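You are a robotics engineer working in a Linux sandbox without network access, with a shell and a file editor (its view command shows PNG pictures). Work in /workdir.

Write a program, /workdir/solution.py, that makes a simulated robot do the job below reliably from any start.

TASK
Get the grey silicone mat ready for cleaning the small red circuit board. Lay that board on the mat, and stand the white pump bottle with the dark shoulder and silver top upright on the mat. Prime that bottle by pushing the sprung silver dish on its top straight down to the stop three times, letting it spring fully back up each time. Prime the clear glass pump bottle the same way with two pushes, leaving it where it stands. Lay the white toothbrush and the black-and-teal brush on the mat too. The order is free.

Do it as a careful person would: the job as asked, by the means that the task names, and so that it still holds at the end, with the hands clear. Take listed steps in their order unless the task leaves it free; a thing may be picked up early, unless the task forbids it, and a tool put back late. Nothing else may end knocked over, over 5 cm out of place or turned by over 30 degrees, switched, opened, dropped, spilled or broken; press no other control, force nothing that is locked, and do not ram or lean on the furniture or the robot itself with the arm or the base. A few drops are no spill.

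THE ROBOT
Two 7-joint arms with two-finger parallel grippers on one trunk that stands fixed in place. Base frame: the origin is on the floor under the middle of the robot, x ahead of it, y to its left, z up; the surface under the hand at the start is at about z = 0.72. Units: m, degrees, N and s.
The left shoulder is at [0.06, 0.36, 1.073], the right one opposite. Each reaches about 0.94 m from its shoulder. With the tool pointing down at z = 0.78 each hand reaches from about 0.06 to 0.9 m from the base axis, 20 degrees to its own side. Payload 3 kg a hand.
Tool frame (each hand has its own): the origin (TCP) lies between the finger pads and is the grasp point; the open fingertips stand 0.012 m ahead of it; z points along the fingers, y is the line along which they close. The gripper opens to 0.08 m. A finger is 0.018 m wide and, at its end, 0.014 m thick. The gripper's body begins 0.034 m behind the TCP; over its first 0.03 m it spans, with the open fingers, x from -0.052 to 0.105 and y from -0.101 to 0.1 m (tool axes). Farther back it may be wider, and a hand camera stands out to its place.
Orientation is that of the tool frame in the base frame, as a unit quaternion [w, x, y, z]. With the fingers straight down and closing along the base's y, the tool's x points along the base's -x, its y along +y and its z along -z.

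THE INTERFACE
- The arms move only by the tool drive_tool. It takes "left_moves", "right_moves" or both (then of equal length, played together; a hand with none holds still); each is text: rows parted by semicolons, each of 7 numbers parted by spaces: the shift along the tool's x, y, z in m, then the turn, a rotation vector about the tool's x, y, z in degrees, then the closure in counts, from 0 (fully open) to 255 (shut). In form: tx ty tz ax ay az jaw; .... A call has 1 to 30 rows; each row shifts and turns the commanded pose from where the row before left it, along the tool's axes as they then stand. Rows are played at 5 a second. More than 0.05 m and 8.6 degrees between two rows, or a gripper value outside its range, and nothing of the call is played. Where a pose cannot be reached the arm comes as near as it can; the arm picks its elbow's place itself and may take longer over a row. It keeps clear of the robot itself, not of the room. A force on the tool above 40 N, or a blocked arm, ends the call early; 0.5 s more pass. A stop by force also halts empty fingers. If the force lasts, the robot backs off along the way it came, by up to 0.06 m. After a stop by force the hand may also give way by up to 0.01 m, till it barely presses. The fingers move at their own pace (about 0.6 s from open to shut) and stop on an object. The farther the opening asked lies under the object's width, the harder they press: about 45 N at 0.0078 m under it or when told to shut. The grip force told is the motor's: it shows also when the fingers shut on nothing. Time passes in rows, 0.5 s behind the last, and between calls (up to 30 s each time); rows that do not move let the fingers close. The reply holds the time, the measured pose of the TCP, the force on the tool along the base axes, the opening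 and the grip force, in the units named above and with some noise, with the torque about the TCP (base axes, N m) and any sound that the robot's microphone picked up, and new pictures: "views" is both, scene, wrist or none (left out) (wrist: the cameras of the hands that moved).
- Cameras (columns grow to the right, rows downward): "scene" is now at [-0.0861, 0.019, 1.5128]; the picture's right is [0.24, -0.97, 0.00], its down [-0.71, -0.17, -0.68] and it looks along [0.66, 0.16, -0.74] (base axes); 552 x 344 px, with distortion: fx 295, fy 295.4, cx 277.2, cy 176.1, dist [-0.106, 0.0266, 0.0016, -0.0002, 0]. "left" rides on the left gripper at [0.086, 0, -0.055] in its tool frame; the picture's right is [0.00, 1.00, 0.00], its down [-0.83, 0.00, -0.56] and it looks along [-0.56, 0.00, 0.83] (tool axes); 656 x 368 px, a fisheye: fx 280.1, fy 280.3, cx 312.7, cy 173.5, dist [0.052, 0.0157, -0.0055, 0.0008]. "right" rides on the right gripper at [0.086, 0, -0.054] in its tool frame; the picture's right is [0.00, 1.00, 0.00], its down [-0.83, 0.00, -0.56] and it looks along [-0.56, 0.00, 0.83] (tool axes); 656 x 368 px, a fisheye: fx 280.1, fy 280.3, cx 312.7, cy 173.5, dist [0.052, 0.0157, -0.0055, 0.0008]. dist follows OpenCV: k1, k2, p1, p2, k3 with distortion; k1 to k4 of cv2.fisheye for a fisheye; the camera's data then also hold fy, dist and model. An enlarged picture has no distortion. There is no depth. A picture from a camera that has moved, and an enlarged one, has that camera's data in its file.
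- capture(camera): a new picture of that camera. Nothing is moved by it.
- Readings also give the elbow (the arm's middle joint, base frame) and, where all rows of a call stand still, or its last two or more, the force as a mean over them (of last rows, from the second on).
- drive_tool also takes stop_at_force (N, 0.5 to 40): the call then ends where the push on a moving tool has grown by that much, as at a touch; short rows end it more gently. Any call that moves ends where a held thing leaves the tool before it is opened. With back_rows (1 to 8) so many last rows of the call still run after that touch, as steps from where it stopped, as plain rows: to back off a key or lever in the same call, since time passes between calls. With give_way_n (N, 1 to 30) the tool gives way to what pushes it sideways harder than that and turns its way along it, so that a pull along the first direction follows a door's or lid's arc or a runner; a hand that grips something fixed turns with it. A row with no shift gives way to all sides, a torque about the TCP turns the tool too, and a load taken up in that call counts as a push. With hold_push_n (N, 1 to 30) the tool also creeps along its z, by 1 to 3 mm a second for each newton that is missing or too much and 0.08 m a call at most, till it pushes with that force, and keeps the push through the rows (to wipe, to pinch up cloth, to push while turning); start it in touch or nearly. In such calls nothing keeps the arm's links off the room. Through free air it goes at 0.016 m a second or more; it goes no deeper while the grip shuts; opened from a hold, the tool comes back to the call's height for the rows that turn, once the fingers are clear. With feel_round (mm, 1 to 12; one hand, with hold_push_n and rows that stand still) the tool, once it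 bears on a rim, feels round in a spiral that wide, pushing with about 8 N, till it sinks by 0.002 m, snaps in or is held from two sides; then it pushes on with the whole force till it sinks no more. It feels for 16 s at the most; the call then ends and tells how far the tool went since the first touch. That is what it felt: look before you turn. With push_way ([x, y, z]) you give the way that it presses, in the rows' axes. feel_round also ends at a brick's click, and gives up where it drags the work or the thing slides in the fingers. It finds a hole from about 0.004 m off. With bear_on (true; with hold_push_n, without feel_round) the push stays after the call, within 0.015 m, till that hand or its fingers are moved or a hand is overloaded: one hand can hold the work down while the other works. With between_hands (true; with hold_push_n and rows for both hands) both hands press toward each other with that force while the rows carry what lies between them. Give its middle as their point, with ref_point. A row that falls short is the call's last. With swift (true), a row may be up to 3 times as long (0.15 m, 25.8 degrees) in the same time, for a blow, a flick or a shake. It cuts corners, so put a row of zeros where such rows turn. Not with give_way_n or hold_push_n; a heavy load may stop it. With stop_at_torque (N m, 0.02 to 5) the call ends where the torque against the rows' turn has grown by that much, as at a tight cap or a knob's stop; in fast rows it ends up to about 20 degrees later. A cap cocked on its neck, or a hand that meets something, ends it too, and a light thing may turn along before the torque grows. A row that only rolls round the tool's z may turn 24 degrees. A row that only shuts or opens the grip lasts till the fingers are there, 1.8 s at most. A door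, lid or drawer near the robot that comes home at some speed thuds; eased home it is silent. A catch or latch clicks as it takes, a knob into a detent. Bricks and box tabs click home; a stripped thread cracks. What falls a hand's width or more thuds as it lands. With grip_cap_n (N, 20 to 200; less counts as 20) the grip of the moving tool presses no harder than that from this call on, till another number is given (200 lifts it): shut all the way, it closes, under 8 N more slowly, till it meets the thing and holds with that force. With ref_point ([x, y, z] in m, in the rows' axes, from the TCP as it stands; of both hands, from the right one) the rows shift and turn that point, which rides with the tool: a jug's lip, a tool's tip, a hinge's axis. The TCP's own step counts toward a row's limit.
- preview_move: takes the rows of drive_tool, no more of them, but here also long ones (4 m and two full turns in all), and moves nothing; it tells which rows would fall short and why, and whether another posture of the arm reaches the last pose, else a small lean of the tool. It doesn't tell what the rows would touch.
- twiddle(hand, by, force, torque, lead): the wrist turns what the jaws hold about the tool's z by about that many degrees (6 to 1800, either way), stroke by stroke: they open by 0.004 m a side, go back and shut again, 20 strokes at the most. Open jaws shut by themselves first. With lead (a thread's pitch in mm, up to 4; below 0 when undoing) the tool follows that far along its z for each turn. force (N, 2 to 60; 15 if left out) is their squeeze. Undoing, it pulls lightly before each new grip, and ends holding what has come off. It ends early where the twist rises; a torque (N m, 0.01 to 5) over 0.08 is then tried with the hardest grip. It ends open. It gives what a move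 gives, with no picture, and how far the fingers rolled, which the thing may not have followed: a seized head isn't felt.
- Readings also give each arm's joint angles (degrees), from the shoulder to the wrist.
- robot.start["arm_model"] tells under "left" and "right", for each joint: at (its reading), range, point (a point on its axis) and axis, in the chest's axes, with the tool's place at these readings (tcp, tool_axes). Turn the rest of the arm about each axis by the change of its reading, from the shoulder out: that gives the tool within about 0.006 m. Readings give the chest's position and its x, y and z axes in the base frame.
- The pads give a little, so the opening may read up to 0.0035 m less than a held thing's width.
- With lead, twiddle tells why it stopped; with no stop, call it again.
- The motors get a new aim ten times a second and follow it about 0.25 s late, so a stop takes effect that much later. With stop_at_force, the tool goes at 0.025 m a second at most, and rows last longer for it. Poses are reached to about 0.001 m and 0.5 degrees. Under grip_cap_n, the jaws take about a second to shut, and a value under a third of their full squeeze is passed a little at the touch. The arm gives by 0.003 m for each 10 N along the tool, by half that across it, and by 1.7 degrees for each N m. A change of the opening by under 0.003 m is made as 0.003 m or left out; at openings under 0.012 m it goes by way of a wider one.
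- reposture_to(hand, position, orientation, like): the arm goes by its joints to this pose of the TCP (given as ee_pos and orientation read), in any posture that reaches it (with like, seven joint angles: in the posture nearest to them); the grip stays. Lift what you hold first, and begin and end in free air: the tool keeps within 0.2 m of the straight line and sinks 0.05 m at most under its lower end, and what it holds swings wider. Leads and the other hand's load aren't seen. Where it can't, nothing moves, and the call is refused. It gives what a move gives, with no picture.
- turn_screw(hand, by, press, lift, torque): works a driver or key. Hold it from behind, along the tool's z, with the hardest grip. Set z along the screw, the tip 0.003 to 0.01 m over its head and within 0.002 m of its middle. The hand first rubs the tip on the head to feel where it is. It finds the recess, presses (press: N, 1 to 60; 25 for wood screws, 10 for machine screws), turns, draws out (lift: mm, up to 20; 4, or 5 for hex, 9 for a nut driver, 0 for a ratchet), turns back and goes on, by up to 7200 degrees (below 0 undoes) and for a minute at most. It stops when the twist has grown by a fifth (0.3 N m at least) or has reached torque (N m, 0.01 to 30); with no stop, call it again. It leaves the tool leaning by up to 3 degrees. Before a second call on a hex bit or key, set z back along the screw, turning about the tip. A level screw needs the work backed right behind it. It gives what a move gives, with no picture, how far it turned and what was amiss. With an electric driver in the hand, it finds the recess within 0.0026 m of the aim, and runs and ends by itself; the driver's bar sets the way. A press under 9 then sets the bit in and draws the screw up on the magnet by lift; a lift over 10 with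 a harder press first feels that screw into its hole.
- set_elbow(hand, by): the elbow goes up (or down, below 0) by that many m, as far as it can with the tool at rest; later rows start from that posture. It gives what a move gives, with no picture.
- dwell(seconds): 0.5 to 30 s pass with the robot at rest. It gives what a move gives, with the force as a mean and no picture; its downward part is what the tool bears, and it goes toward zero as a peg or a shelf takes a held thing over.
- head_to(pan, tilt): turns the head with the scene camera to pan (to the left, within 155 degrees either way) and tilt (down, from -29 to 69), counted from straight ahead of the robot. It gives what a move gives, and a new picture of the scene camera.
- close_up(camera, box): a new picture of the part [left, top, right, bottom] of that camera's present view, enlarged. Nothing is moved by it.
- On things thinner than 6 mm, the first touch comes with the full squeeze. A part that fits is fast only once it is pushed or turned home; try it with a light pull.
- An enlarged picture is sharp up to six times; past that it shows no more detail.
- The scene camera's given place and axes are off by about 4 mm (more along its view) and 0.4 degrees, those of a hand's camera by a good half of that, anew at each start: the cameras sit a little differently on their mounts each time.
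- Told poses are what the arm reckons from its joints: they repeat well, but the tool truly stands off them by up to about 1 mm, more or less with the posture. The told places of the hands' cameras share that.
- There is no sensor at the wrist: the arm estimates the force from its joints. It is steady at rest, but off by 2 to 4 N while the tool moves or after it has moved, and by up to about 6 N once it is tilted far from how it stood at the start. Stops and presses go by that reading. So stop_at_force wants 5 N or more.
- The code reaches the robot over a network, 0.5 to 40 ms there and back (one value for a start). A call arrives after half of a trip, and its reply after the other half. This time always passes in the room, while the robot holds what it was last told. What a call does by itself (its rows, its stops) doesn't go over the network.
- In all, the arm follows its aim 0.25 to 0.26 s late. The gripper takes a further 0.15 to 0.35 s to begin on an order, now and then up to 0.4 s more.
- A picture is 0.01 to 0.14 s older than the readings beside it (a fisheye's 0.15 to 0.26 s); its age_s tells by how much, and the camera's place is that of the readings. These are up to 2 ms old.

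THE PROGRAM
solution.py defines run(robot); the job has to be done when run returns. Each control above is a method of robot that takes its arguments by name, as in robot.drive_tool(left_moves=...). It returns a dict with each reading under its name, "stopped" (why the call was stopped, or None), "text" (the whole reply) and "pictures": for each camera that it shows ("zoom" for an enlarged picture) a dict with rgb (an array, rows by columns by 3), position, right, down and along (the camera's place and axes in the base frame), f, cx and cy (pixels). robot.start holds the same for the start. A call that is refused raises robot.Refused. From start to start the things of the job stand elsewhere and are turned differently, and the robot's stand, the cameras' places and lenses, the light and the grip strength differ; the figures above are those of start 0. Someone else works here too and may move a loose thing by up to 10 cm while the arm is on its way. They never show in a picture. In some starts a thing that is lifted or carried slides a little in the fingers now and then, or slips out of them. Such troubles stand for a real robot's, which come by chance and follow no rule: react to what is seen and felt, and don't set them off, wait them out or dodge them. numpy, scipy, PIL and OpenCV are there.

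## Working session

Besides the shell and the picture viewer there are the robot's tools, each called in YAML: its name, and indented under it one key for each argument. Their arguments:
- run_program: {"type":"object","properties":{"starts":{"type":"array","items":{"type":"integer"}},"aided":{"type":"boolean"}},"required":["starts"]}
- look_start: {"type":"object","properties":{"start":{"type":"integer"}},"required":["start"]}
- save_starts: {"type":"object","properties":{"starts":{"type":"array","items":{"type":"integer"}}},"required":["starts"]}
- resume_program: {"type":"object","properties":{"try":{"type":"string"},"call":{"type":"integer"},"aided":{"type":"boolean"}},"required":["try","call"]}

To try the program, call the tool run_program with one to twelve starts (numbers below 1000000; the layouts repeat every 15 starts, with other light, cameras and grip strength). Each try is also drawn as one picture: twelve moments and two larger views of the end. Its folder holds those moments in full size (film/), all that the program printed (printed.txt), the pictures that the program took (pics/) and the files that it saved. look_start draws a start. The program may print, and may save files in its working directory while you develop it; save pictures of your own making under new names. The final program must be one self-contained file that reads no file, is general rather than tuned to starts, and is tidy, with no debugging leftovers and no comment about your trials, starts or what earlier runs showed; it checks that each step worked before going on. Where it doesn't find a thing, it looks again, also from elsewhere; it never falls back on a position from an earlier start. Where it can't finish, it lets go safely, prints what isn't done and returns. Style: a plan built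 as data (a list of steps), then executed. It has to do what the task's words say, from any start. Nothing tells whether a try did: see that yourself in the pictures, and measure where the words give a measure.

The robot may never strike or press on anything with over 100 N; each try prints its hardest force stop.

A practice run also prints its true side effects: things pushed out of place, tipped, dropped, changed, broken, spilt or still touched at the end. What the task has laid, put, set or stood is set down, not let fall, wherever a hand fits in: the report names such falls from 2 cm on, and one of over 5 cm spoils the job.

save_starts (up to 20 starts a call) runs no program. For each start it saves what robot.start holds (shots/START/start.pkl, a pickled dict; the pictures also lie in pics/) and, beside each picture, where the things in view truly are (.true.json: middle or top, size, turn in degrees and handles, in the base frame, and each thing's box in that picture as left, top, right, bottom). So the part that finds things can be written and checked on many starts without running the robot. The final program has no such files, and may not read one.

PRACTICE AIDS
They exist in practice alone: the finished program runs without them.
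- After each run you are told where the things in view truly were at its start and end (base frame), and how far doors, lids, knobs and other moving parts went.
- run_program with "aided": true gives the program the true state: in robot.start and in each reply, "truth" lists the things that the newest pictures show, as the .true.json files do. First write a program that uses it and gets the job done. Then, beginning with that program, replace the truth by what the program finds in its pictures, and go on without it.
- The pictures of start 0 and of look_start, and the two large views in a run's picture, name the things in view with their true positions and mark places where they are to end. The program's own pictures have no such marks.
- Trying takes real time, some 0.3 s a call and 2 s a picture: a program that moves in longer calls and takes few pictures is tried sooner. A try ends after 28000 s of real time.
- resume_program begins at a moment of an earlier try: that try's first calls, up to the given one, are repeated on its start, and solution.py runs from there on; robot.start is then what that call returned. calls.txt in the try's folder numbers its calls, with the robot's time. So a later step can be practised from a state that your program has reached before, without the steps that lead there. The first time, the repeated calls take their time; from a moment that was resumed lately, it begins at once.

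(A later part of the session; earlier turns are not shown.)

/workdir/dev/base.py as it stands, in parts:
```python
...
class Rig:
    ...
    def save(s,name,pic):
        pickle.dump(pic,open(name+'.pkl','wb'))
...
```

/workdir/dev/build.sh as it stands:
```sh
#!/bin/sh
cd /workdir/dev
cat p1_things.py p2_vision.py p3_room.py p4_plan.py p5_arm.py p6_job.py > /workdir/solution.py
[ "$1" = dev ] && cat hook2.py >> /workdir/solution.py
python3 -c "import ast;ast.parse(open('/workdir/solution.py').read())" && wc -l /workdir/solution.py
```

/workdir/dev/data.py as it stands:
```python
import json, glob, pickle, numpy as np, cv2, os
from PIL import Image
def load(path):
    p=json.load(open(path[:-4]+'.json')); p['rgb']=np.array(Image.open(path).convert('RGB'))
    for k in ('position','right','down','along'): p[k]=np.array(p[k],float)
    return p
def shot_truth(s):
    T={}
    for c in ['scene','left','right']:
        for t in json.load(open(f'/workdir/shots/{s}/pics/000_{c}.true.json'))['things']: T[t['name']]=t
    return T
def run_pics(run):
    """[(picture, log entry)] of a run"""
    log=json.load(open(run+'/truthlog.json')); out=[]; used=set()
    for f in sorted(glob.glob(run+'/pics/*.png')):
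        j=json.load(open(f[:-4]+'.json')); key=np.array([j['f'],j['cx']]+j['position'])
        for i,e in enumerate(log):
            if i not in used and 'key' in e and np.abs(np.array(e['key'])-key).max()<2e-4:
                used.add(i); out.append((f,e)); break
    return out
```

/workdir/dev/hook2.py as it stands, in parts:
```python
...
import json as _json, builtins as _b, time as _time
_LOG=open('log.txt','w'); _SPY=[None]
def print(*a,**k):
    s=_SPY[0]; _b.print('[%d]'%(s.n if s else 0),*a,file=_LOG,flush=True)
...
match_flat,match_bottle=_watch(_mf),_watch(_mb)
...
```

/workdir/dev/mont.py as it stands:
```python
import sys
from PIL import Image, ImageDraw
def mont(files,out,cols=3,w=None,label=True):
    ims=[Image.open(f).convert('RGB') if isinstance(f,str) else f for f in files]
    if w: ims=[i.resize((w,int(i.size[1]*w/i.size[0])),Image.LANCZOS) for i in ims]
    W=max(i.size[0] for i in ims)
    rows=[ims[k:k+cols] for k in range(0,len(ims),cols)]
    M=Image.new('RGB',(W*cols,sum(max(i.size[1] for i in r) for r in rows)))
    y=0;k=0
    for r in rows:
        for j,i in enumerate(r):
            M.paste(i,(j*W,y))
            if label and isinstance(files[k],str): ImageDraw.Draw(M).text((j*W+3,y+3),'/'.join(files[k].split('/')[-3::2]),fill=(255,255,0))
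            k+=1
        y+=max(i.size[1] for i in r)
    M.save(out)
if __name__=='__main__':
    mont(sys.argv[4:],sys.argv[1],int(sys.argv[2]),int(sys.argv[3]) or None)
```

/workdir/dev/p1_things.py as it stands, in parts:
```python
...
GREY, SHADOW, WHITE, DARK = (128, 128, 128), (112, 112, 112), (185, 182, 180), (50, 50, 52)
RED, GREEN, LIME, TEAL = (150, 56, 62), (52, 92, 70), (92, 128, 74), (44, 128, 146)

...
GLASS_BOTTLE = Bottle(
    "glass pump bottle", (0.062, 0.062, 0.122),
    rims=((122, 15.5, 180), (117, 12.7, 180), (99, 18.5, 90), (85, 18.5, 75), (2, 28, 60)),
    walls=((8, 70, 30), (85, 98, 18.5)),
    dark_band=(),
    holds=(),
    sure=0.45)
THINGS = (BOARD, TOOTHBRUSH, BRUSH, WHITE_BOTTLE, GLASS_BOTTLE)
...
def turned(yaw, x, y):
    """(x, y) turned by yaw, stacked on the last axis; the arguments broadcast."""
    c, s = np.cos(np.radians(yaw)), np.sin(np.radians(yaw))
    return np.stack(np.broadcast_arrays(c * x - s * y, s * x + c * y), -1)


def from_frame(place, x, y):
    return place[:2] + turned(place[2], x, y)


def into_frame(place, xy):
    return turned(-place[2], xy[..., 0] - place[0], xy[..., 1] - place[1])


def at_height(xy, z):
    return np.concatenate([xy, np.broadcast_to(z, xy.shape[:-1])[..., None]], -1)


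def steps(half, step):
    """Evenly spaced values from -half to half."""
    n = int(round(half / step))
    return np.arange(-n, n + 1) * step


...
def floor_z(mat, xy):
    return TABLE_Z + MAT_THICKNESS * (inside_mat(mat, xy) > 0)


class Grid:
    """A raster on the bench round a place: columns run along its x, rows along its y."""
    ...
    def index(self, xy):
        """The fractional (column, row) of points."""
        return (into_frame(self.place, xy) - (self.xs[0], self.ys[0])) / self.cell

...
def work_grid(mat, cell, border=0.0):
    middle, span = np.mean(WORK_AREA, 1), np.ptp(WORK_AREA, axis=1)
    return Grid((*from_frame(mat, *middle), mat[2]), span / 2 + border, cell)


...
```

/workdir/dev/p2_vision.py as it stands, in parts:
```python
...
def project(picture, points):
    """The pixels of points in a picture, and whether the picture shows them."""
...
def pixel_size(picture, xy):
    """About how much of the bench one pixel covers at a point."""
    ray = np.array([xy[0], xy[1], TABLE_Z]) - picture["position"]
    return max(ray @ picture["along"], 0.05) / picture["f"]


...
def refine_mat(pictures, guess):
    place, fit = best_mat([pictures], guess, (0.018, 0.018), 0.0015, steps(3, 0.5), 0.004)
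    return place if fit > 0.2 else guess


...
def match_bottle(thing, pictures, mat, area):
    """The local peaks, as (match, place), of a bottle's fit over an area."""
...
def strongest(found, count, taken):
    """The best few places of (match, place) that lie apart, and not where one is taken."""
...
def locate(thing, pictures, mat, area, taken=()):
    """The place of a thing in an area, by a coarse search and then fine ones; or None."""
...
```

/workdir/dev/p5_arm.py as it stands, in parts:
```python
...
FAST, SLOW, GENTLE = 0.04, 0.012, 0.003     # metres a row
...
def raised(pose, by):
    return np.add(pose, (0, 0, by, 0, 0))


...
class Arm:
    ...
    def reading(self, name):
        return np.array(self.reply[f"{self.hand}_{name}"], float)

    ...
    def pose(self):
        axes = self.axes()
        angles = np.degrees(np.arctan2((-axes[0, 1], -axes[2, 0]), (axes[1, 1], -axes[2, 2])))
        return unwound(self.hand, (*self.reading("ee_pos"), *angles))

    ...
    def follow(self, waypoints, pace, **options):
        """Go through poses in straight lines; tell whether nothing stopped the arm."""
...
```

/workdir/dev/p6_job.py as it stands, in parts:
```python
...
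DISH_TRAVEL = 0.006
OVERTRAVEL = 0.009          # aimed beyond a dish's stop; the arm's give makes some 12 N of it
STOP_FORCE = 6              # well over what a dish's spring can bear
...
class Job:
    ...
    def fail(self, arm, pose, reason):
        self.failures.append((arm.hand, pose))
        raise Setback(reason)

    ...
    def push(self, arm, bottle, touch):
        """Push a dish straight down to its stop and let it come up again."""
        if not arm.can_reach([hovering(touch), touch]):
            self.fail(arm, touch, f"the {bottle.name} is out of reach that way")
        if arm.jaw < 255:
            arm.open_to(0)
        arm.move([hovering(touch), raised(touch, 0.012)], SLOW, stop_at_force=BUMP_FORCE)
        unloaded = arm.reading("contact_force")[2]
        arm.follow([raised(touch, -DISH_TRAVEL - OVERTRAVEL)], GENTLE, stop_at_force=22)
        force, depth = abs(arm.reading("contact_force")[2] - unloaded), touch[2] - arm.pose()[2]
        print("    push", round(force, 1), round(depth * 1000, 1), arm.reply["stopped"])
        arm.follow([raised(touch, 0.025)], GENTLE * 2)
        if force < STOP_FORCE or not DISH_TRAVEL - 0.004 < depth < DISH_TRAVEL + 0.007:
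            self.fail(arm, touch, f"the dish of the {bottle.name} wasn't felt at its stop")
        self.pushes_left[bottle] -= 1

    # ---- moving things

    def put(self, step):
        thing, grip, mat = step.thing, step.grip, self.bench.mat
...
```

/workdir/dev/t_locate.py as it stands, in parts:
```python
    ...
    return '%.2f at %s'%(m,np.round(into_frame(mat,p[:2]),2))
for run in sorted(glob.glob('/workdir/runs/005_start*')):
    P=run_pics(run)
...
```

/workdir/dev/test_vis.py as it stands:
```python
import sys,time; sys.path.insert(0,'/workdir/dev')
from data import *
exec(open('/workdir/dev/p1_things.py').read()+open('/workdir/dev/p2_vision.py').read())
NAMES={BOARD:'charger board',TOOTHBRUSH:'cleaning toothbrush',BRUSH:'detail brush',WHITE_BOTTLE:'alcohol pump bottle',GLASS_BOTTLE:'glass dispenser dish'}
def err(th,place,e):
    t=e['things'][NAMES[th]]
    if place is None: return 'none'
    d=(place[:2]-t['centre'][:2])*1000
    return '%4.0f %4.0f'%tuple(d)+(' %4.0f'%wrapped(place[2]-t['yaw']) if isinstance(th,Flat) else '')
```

```bash
cd /workdir; cat runs/007_start0/log.txt | cut -c1-170
```

```text
[7]       loc board 3 335 0.84 [6.22e-01 7.10e-02 8.60e+01] err [ 0. -1.] 1
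[7]       loc toothbrush 3 335 0.75 [ 0.553  0.418 76.   ] err [1. 3.] 0
[7]       loc brush 3 335 0.84 [  0.738   0.292 128.   ] err [-0. -1.] 0
[7]       loc white 3 335 0.71 [0.75  0.141 0.   ] err [1. 0.] 
[7]       loc glass 3 335 0.55 [ 0.839 -0.138  0.   ] err [ 4. -3.] 
[7]   PLAN 20s mat [ 0.698 -0.374 -0.333]
[7]       push the dish of the glass pump bottle 2 time(s) with the right hand (-24, 20) [ 0.839 -0.138  0.   ]
[7]       put the red circuit board at (0.65, -0.18) with the right hand Grip(hand='right', along=0.012, turn=0, tilt=0, width=0.05) [ 0.65  -0.184 44.667]
[7]       put the black-and-teal brush at (0.53, -0.16) with the left hand Grip(hand='left', along=-0.004, turn=180, tilt=0, width=0.012) [ 0.53  -0.164 89.667]
[7]       put the white toothbrush at (0.64, -0.08) with the left hand Grip(hand='left', along=-0.015, turn=0, tilt=0, width=0.01) [ 6.40000e-01 -8.40000e-02  3.44667e+02
[7]       put the white pump bottle at (0.59, -0.13) with the left hand Grip(hand='left', along=0.0, turn=330, tilt=0, width=0.046) [ 0.59  -0.134 -0.333]
[7]       push the dish of the white pump bottle 3 time(s) with the right hand (24, 0) [ 0.59  -0.134 -0.333]
[7] Now: push the dish of the glass pump bottle 2 time(s) with the right hand.
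[12]       loc glass 1 31 0.51 [ 0.842 -0.135  0.   ] err [ 7. -0.] 
[16]       TRUTH glass dispenser dish [0.835, -0.135, 0.841] None -> [0.836, -0.134, 0.835] None None
[16]     push 12.1 6.7 None
[17]       TRUTH glass dispenser dish [0.836, -0.134, 0.835] None -> [0.835, -0.135, 0.841] None None
[21]       loc glass 1 31 0.50 [ 0.841 -0.135  0.   ] err [ 6. -0.] 
[24]       TRUTH glass dispenser dish [0.835, -0.135, 0.841] None -> [0.836, -0.135, 0.835] None None
[24]     push 13.8 6.5 None
[25]       TRUTH glass dispenser dish [0.836, -0.135, 0.835] None -> [0.835, -0.135, 0.841] None None
[25] Now: put the red circuit board at (0.65, -0.18) with the right hand.
[29]       loc board 1 31 0.86 [6.23e-01 7.40e-02 8.60e+01] err [1. 2.] 1
[33]     touch -0.0015999999999999348
[35]     width 0.0488 0.05
[36]       TRUTH charger board [0.622, 0.072, 0.728] 85.0 -> [0.622, 0.073, 0.744] 85.0 0
[37]       TRUTH charger board [0.622, 0.073, 0.744] 85.0 -> [0.611, -0.093, 0.745] 44.0 0
[38]       TRUTH charger board [0.611, -0.093, 0.745] 44.0 -> [0.649, -0.186, 0.744] 44.0 0
[39]       TRUTH charger board [0.649, -0.186, 0.744] 44.0 -> [0.65, -0.185, 0.731] 44.0 0
[39]     down 0.000500000000000056
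[47]       loc board 3 21 0.58 [ 0.65 -0.19 46.  ] err [-0. -5.] 2
[47]       loc toothbrush 3 21 0.78 [ 0.553  0.418 76.   ] err [1. 3.] 0
[47]       loc brush 3 21 0.83 [  0.738   0.292 128.   ] err [-0. -1.] 0
[47]       loc white 3 21 0.71 [0.75  0.141 0.   ] err [1. 0.] 
[47]       loc glass 3 21 0.55 [ 0.84  -0.139  0.   ] err [ 5. -4.] 
[47] Now: put the black-and-teal brush at (0.53, -0.16) with the left hand.
[50]       loc brush 1 31 0.88 [  0.74    0.294 128.   ] err [2. 1.] 0
[54]     touch -0.0017000000000000348
[56]     width 0.01 0.012
[57]       TRUTH detail brush [0.74, 0.294, 0.727] 128.0 -> [0.739, 0.294, 0.743] 128.0 0
[58]       TRUTH detail brush [0.739, 0.294, 0.743] 128.0 -> [0.524, 0.097, 0.74] 125.0 0
[59]       TRUTH detail brush [0.524, 0.097, 0.74] 125.0 -> [0.527, -0.162, 0.742] 89.0 0
[60]       TRUTH detail brush [0.527, -0.162, 0.742] 89.0 -> [0.529, -0.162, 0.73] 89.0 0
[60]     down -0.00019999999999997797
[67]       loc board 3 21 0.59 [ 0.649 -0.185 46.   ] err [-1.  0.] 2
[67]       loc toothbrush 3 21 0.76 [ 0.552  0.418 76.   ] err [0. 3.] 0
[67]       loc brush 3 21 0.81 [ 0.529 -0.163 90.   ] err [-0. -1.] 1
[67]       loc white 3 21 0.70 [0.749 0.142 0.   ] err [0. 1.] 
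[67]       loc glass 3 21 0.60 [ 0.837 -0.133  0.   ] err [2. 2.] 
[67] Now: put the white toothbrush at (0.64, -0.08) with the left hand.
[70]       loc toothbrush 1 31 0.74 [ 0.552  0.417 76.   ] err [0. 2.] 0
[74]     touch -0.0017000000000000348
[76]     width 0.01 0.01
[77]       TRUTH cleaning toothbrush [0.552, 0.415, 0.727] 76.0 -> [0.551, 0.415, 0.741] 75.0 1
[78]       TRUTH cleaning toothbrush [0.551, 0.415, 0.741] 75.0 -> [0.545, 0.101, 0.743] 11.0 1
[79]       TRUTH cleaning toothbrush [0.545, 0.101, 0.743] 11.0 -> [0.64, -0.083, 0.746] -15.0 0
[80]       TRUTH cleaning toothbrush [0.64, -0.083, 0.746] -15.0 -> [0.639, -0.084, 0.73] -15.0 0
[80]     down 0.0008000000000000229
[87]       loc board 3 21 0.58 [ 0.647 -0.186 47.   ] err [-3. -1.] 3
[87]       loc toothbrush 3 21 0.69 [  0.639  -0.084 -15.   ] err [0. 0.] 0
[87]       loc brush 3 21 0.82 [ 0.528 -0.165 90.   ] err [-1. -3.] 1
[87]       loc white 3 21 0.72 [0.748 0.142 0.   ] err [-1.  1.] 
[87]       loc glass 3 21 0.60 [ 0.836 -0.134  0.   ] err [1. 1.] 
[87] Now: put the white pump bottle at (0.59, -0.13) with the left hand.
[90]       loc white 1 31 0.64 [0.748 0.142 0.   ] err [-1.  1.] 
[95]     width 0.0456 0.046
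[96]       TRUTH alcohol pump bottle [0.749, 0.141, 0.767] -47.0 -> [0.749, 0.142, 0.783] -47.0 1
[97]       TRUTH alcohol pump bottle [0.749, 0.142, 0.783] -47.0 -> [0.567, 0.05, 0.783] -47.0 0
[98]       TRUTH alcohol pump bottle [0.567, 0.05, 0.783] -47.0 -> [0.588, -0.133, 0.8] -47.0 0
[99]       TRUTH alcohol pump bottle [0.588, -0.133, 0.8] -47.0 -> [0.589, -0.134, 0.77] -47.0 0
[99]     down -0.0007999999999999119
[106]       loc board 3 21 0.56 [ 0.648 -0.187 48.   ] err [-2. -2.] 4
[106]       loc toothbrush 3 21 0.69 [  0.639  -0.084 -15.   ] err [0. 0.] 0
[106]       loc brush 3 21 0.80 [ 0.528 -0.165 89.   ] err [-1. -3.] 0
[106]       loc white 3 21 0.75 [ 0.588 -0.134  0.   ] err [-1.  0.] 
[106]       loc glass 3 21 0.58 [ 0.836 -0.135  0.   ] err [ 1. -0.] 
[106] Now: push the dish of the white pump bottle 3 time(s) with the right hand.
[110]       loc white 1 31 0.66 [ 0.593 -0.133  0.   ] err [4. 1.] 
[114]     push 4.1 4.4 stopped in row 10 (right hand): the force on the tool changed by as much as was asked; the commanded pose now lies on the row's line, as far along 
[115] Planning anew: the dish of the white pump bottle wasn't felt at its stop.
[122]       loc board 3 21 0.55 [ 0.649 -0.188 48.   ] err [-1. -3.] 4
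[122]       loc toothbrush 3 21 0.70 [  0.639  -0.084 -15.   ] err [0. 0.] 0
[122]       loc brush 3 21 0.79 [ 0.529 -0.165 89.   ] err [-0. -3.] 0
[122]       loc white 3 21 0.74 [ 0.589 -0.134  0.   ] err [-0.  0.] 
[122]       loc glass 3 21 0.55 [ 0.836 -0.135  0.   ] err [ 1. -0.] 
[122]   PLAN 0s mat [ 0.699 -0.373 -0.55 ]
[122]       push the dish of the white pump bottle 3 time(s) with the left hand (-40, 0) [ 0.589 -0.134  0.   ]
[122] Now: push the dish of the white pump bottle 3 time(s) with the left hand.
[125]       loc white 1 31 0.69 [ 0.589 -0.133  0.   ] err [-0.  1.] 
[129]     push 14.3 5.5 None
[134]       loc white 1 31 0.65 [ 0.589 -0.133  0.   ] err [-0.  1.] 
[137]     push 17.9 5.8 None
[142]       loc white 1 31 0.65 [ 0.589 -0.134  0.   ] err [-0.  1.] 
[145]     push 14.3 5.4 None
[152]       loc board 3 21 0.55 [ 0.648 -0.187 48.   ] err [-2. -2.] 4
[152]       loc toothbrush 3 21 0.69 [  0.639  -0.085 -16.   ] err [-0. -1.] -1
[152]       loc brush 3 21 0.79 [ 0.528 -0.165 89.   ] err [-1. -3.] 0
[152]       loc white 3 21 0.74 [ 0.588 -0.135  0.   ] err [-1.  0.] 
[152]       loc glass 3 21 0.59 [ 0.835 -0.135  0.   ] err [-0. -0.] 
[152]   PLAN 0s mat [ 0.7   -0.373 -0.55 ]
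[153] The mat is ready.
[153] real 210s
```

View /workdir/runs/007_start0/film.png

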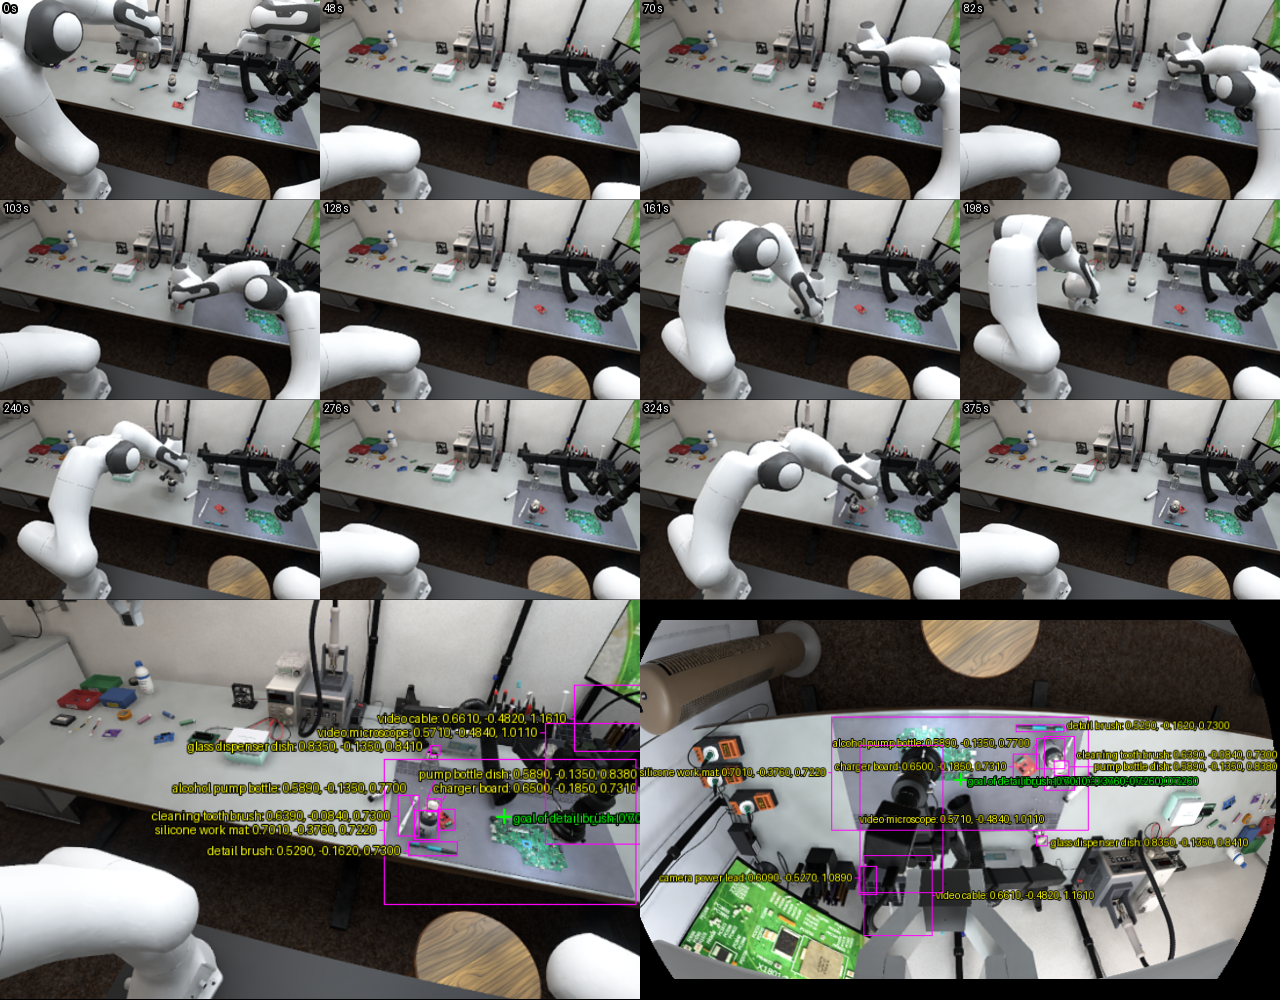

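```bash
cd /workdir && cat > dev/t_overlay.py <<'EOF'
exec(open('/workdir/dev/test_vis.py').read())
import glob
def overlay(p,th,xy,mat,size=420):
    fl=floor_z(mat,xy); c=project(p,np.array([[*xy,fl+0.07]]))[0][0]
    top=project(p,np.array([[*xy,fl+0.15],[*xy,fl-0.03]]))[0]; k=size/max(np.linalg.norm(top[0]-top[1]),0.13/pixel_size(p,xy)); c=top.mean(0); off=c*k-size/2
    im=cv2.warpAffine(p['rgb'],np.float32([[k,0,-off[0]],[0,k,-off[1]]]),(size,size),flags=cv2.INTER_CUBIC)
    f=np.degrees(np.arctan2(*(p['position'][:2]-xy)[::-1]))
    marks=[(h,r,a) for h,r,arc in th.rims for a in np.arange(7.5-arc,arc,15)]+[(h,r,a) for lo,hi,r in th.walls for h in np.arange(lo,hi,9) for a in(-84,84)]
    h,r,a=np.array(marks).T
    for q in project(p,at_height(xy+turned(f+a,r/1000,0),fl+h/1000))[0]*k-off: cv2.circle(im,np.rint(q).astype(int).tolist(),1,(255,0,0),-1)
    return im
if __name__=='__main__':
    out=[]
    L=[]
    for run in ['005_start1','005_start6','005_start12','005_start8']:
        P=run_pics('/workdir/runs/'+run)
        L.append([x for x in P if x[1]['tag']=='hover glass dispenser dish'][-1]); L.append([x for x in P if x[1]['tag']=='survey'][1])
    for f,e in L:
        p=load(f); mat=np.array([*e['things']['silicone work mat']['centre'][:2],0]); T=np.array(e['things']['glass dispenser dish']['centre'][:2])
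        pl=locate(GLASS_BOTTLE,[p],mat,Grid((*T,0),(0.02,0.02),0.002))
        out.append(overlay(p,GLASS_BOTTLE,pl[:2],mat))
    Image.fromarray(np.concatenate([np.concatenate(out[i::2],1) for i in (0,1)],0)).save('/tmp/m.png')
EOF
python3 dev/t_overlay.py; ls runs/007_start0/pics/*.png | tail -5; python3 dev/mont.py /tmp/m2.png 2 656 runs/007_start0/pics/149_zoom.png runs/007_start0/pics/012_zoom.png
```

```text
runs/007_start0/pics/171_zoom.png
runs/007_start0/pics/179_left.png
runs/007_start0/pics/180_zoom.png
runs/007_start0/pics/181_zoom.png
runs/007_start0/pics/182_zoom.pngTraceback (most recent call last):
  File "/workdir/dev/mont.py", line 18, in <module>
    mont(sys.argv[4:],sys.argv[1],int(sys.argv[2]),int(sys.argv[3]) or None)
    ~~~~^^^^^^^^^^^^^^^^^^^^^^^^^^^^^^^^^^^^^^^^^^^^^^^^^^^^^^^^^^^^^^^^^^^^
  File "/workdir/dev/mont.py", line 4, in mont
    ims=[Image.open(f).convert('RGB') if isinstance(f,str) else f for f in files]
         ~~~~~~~~~~^^^
    fp = builtins.open(filename, "rb")
FileNotFoundError: [Errno 2] No such file or directory: 'runs/007_start0/pics/012_zoom.png'
```

View /tmp/m.png

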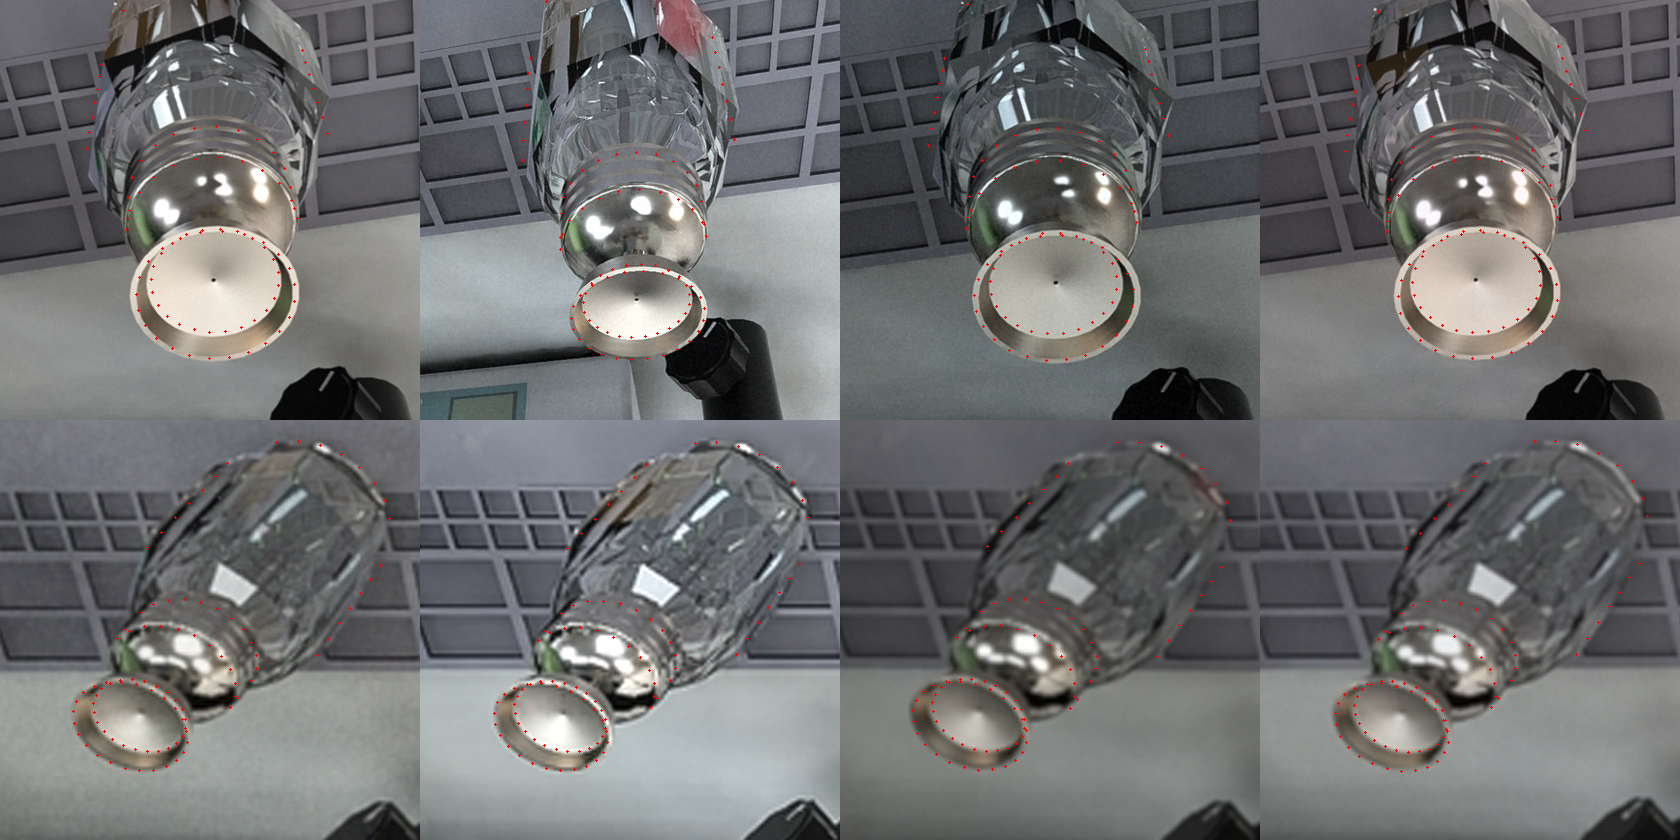

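```bash
cd /workdir && cat > /tmp/o.py <<'EOF'
exec(open('/workdir/dev/test_vis.py').read())
import glob
D=[]
for run in sorted(glob.glob('/workdir/runs/005_start*'))+['/workdir/runs/007_start0']:
    for f,e in run_pics(run):
        if 'zoom' not in f or 'glass dispenser dish' not in e['things']: continue
        p=load(f)
        if p['rgb'].shape[0]!=656: continue
        T=np.array(e['things']['glass dispenser dish']['centre']); mat=np.array([*e['things']['silicone work mat']['centre'][:2],0])
        uv,sh=project(p,T[None])
        if sh[0] and 60<uv.min() and uv.max()<600: D.append((p,mat,T[:2],p['position'][2]<1.1))
print(len(D),sum(d[3] for d in D))
def ev(th):
    R=[]
    for p,mat,T,near in D:
        m,pl=max(match_bottle(th,[p],mat,Grid((*T,0),(0.012,0.012),0.001)),key=lambda e:e[0]); R.append((m,*((pl[:2]-T)*1000),near))
    R=np.array(R); return ' '.join('%s min %.2f mean %.2f bias %s'%(n,R[k,0].min(),R[k,0].mean(),R[k,1:3].mean(0).round(1)) for n,k in (('near',R[:,3]>0),('far',R[:,3]==0)))
G=GLASS_BOTTLE
print(ev(G))
for rims,walls in [(((122,16,180),(117,13.2,180),(99,18.5,90),(85,18.5,75),(2,28,60)),((85,98,18.5),)),
 (((122,16,180),(117,13.2,180),(99,18.5,90),(85,18.5,75)),((85,98,18.5),)),
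 (((122,15.7,180),(117.5,13.2,180),(98,18.5,90),(91,18.7,60),(85,18.7,75)),((85,98,18.5),)),
 (((122,15.7,180),(117.5,13.2,180),(98,18.5,90),(91,18.7,60),(85,18.7,75)),((85,98,18.5),(15,60,32))),
 ]:
    print(ev(replace(G,rims=rims,walls=walls)))
EOF
python3 /tmp/o.py; python3 dev/mont.py /tmp/m2.png 2 656 runs/007_start0/pics/180_zoom.png runs/007_start0/pics/181_zoom.png
```

```text
25 10
near min 0.50 mean 0.59 bias [3.7 0.4] far min 0.54 mean 0.59 bias [ 3.3 -2.5]
near min 0.51 mean 0.68 bias [3.9 0.4] far min 0.54 mean 0.59 bias [ 3.3 -2.5]
near min 0.51 mean 0.71 bias [3.6 0.3] far min 0.55 mean 0.60 bias [ 3.4 -2.5]
near min 0.56 mean 0.72 bias [3.4 0.4] far min 0.53 mean 0.59 bias [ 3.  -2.5]
near min 0.53 mean 0.65 bias [3.3 0.4] far min 0.54 mean 0.59 bias [ 3.1 -2.4]
```

View /tmp/m2.png

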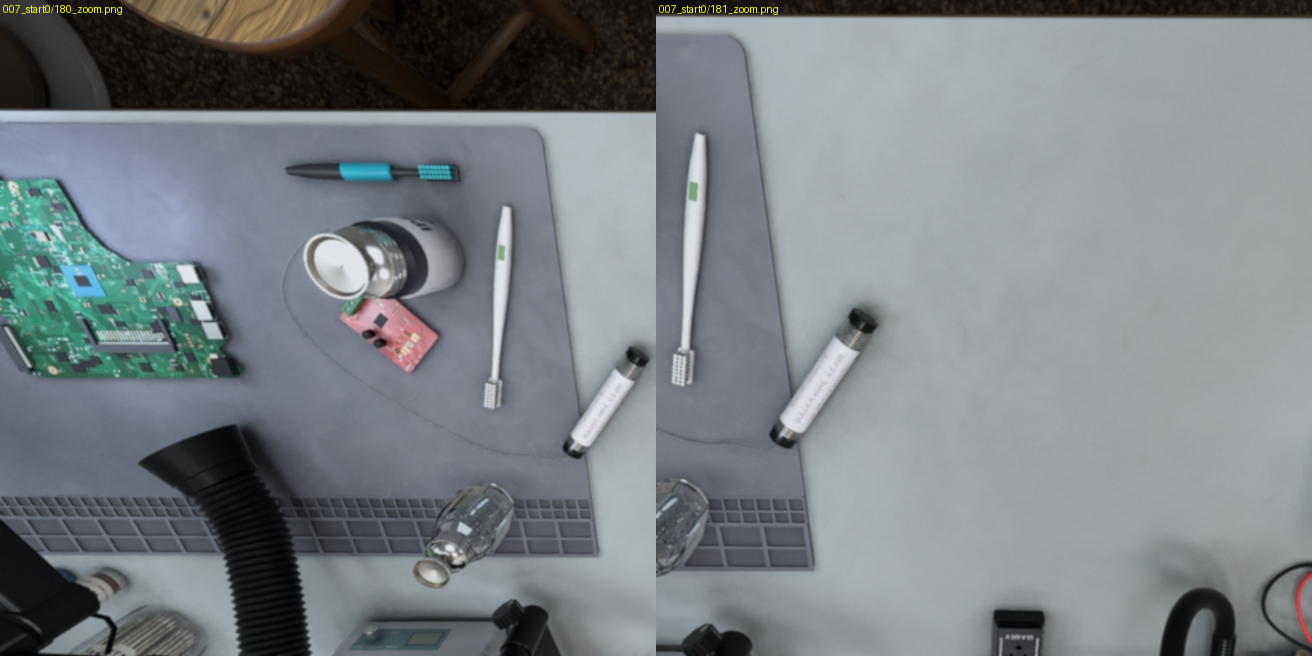

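```bash
cd /workdir && python3 - <<'EOF'
p=open('dev/p1_things.py').read()
p=p.replace("(150, 56, 62)","(190, 102, 108)")
p=p.replace("""    rims=((122, 15.5, 180), (117, 12.7, 180), (99, 18.5, 90), (85, 18.5, 75), (2, 28, 60)),
    walls=((8, 70, 30), (85, 98, 18.5)),""","""    rims=((124, 15.6, 180), (119.5, 13.1, 180), (100, 18.4, 90), (93, 18.6, 60), (87, 18.6, 75)),
    walls=((87, 100, 18.4),),""")
p=p.replace("""    holds=(),
    sure=0.45)""","""    holds=(),
    sure=0.42)""")
open('dev/p1_things.py','w').write(p)
p=open('dev/p6_job.py').read()
a=p.index('        unloaded = arm.reading'); b=p.index('        self.pushes_left[bottle] -= 1')
p=p[:a]+'''        unloaded = arm.reading("contact_force")[2]
        for overtravel in OVERTRAVELS:
            free = arm.follow([raised(touch, -DISH_TRAVEL - overtravel)], GENTLE, stop_at_force=25)
            at_stop = not free or abs(arm.reading("contact_force")[2] - unloaded) > STOP_FORCE
            if at_stop:
                break
        depth = touch[2] - arm.pose()[2]
        print("    push", round(arm.reading("contact_force")[2] - unloaded, 1), round(depth * 1000, 1), overtravel, free)
        arm.follow([raised(touch, 0.025)], GENTLE * 2)
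        if not (at_stop and 0 < depth < DISH_TRAVEL + 0.008):
            self.fail(arm, touch, f"the dish of the {bottle.name} wasn't felt at its stop")
'''+p[b:]
p=p.replace("OVERTRAVEL = 0.009          # aimed beyond a dish's stop; the arm's give makes some 12 N of it","OVERTRAVELS = (0.007, 0.01)  # aimed beyond a dish's stop; the arm's give turns that into force")
open('dev/p6_job.py','w').write(p)
p=open('dev/hook2.py').read()
p=p.replace("_LOG=open","np.set_printoptions(suppress=True)\n_LOG=open")
open('dev/hook2.py','w').write(p)
EOF
cat > dev/t_scores.py <<'EOF'
# true and false match scores over all survey views of the given runs
exec(open('/workdir/dev/test_vis.py').read())
import glob,itertools
def fine(th,pics,mat,g):
    r=match_bottle(th,pics,mat,Grid(g,(0.005,0.005),0.001)) if isinstance(th,Bottle) else match_flat(th,pics,mat,Grid(g,(0.012,0.005),0.001),g[2]+steps(4,1))
    return max(r+[(0,g)],key=lambda e:e[0])
def surveys(run):
    P=[(f,e) for f,e in run_pics(run) if 'zoom' in f and e['cam']=='zoom']
    for k,g in itertools.groupby(P,key=lambda x:tuple(np.round(x[1]['key'][2:],3))):
        g=list(g)
        if len(g)==3: yield [load(f) for f,_ in g],g[-1][1]
if __name__=='__main__':
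  for run in sys.argv[2:]:
    for pics,e in surveys(run):
        mat=refine_mat(pics,np.array([*e['things']['silicone work mat']['centre'][:2],0.])); line=run[-12:]+' %3d'%e['n']
        TP={th:np.array([*e['things'][NAMES[th]]['centre'][:2],e['things'][NAMES[th]]['yaw'] or 0]) for th in THINGS}
        for th in THINGS:
            m,pl=fine(th,pics,mat,TP[th]); line+=' | %.2f %s'%(m,err(th,pl,e))
            if sys.argv[1]=='f':
                if isinstance(th,Bottle): c=match_bottle(th,pics,mat,work_grid(mat,0.003))
                else: c=[q for x in (-0.09,0.13) for y in np.arange(0.1,1,0.2) for q in match_flat(th,pics,mat,Grid((*from_frame(mat,x,y),mat[2]),(0.11,0.1),0.003),range(0,180,5))]
                c=[q for q in c if np.hypot(*(q[1]-TP[th])[:2])>0.07]
                m,pl=max((fine(th,pics,mat,g) for g in strongest(c,3,[TP[t] for t in THINGS[:THINGS.index(th)]])),key=lambda q:q[0]); line+=' F%.2f%s'%(m,np.round(into_frame(mat,pl),2))
        print(line,flush=True)
EOF
python3 dev/t_scores.py f runs/007_start0 runs/005_start13 runs/005_start8 runs/005_start6; dev/build.sh dev
```

```text
s/007_start0  67 | 0.68   -1    1    2 F0.43[0.08 0.86] | 0.77   -0    3    0 F0.34[0.08 0.96] | 0.82    0   -1    1 F0.32[-0.05  0.02] | 0.70    0    1 F0.23[0.14 0.23] | 0.58    1    3 F0.37[0.02 0.51]
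s/007_start0  87 | 0.67   -3   -1    2 F0.43[0.08 0.86] | 0.69    0    0    0 F0.49[-0.13  0.3 ] | 0.81   -1   -2    1 F0.32[-0.05  0.01] | 0.71    0    1 F0.24[0.1  0.98] | 0.60   -1    2 F0.37[0.02 0.51]
s/007_start0 106 | 0.64   -1   -1    3 F0.43[0.08 0.86] | 0.69    0    0   -1 F0.45[0.01 0.27] | 0.79   -1   -2    0 F0.32[-0.05  0.01] | 0.74   -1    0 F0.23[0.14 0.23] | 0.56   -1    1 F0.40[-0.12  0.27]
s/007_start0 122 | 0.63   -1   -2    3 F0.43[0.08 0.86] | 0.70    1   -0    0 F0.44[0.01 0.27] | 0.79   -1   -3    1 F0.32[-0.05  0.01] | 0.74    0    0 F0.25[0.1  0.98] | 0.54    0    1 F0.38[-0.12  0.27]
s/007_start0 152 | 0.63   -1   -1    2 F0.43[0.08 0.86] | 0.69   -1    0    0 F0.45[0.01 0.27] | 0.79   -2   -3    0 F0.32[-0.05  0.01] | 0.74   -1    1 F0.23[0.1  0.98] | 0.58   -1    1 F0.40[-0.12  0.27]
s/005_start8   9 | 0.79    3    1    1 F0.43[0.09 0.86] | 0.76    4    1    0 F0.33[0.23 0.01] | 0.79    2   -3    0 F0.32[-0.04  0.01] | 0.76    4    2 F0.24[0.11 0.98] | 0.57    5    2 F0.41[0.06 0.52]
1229 /workdir/solution.py
```

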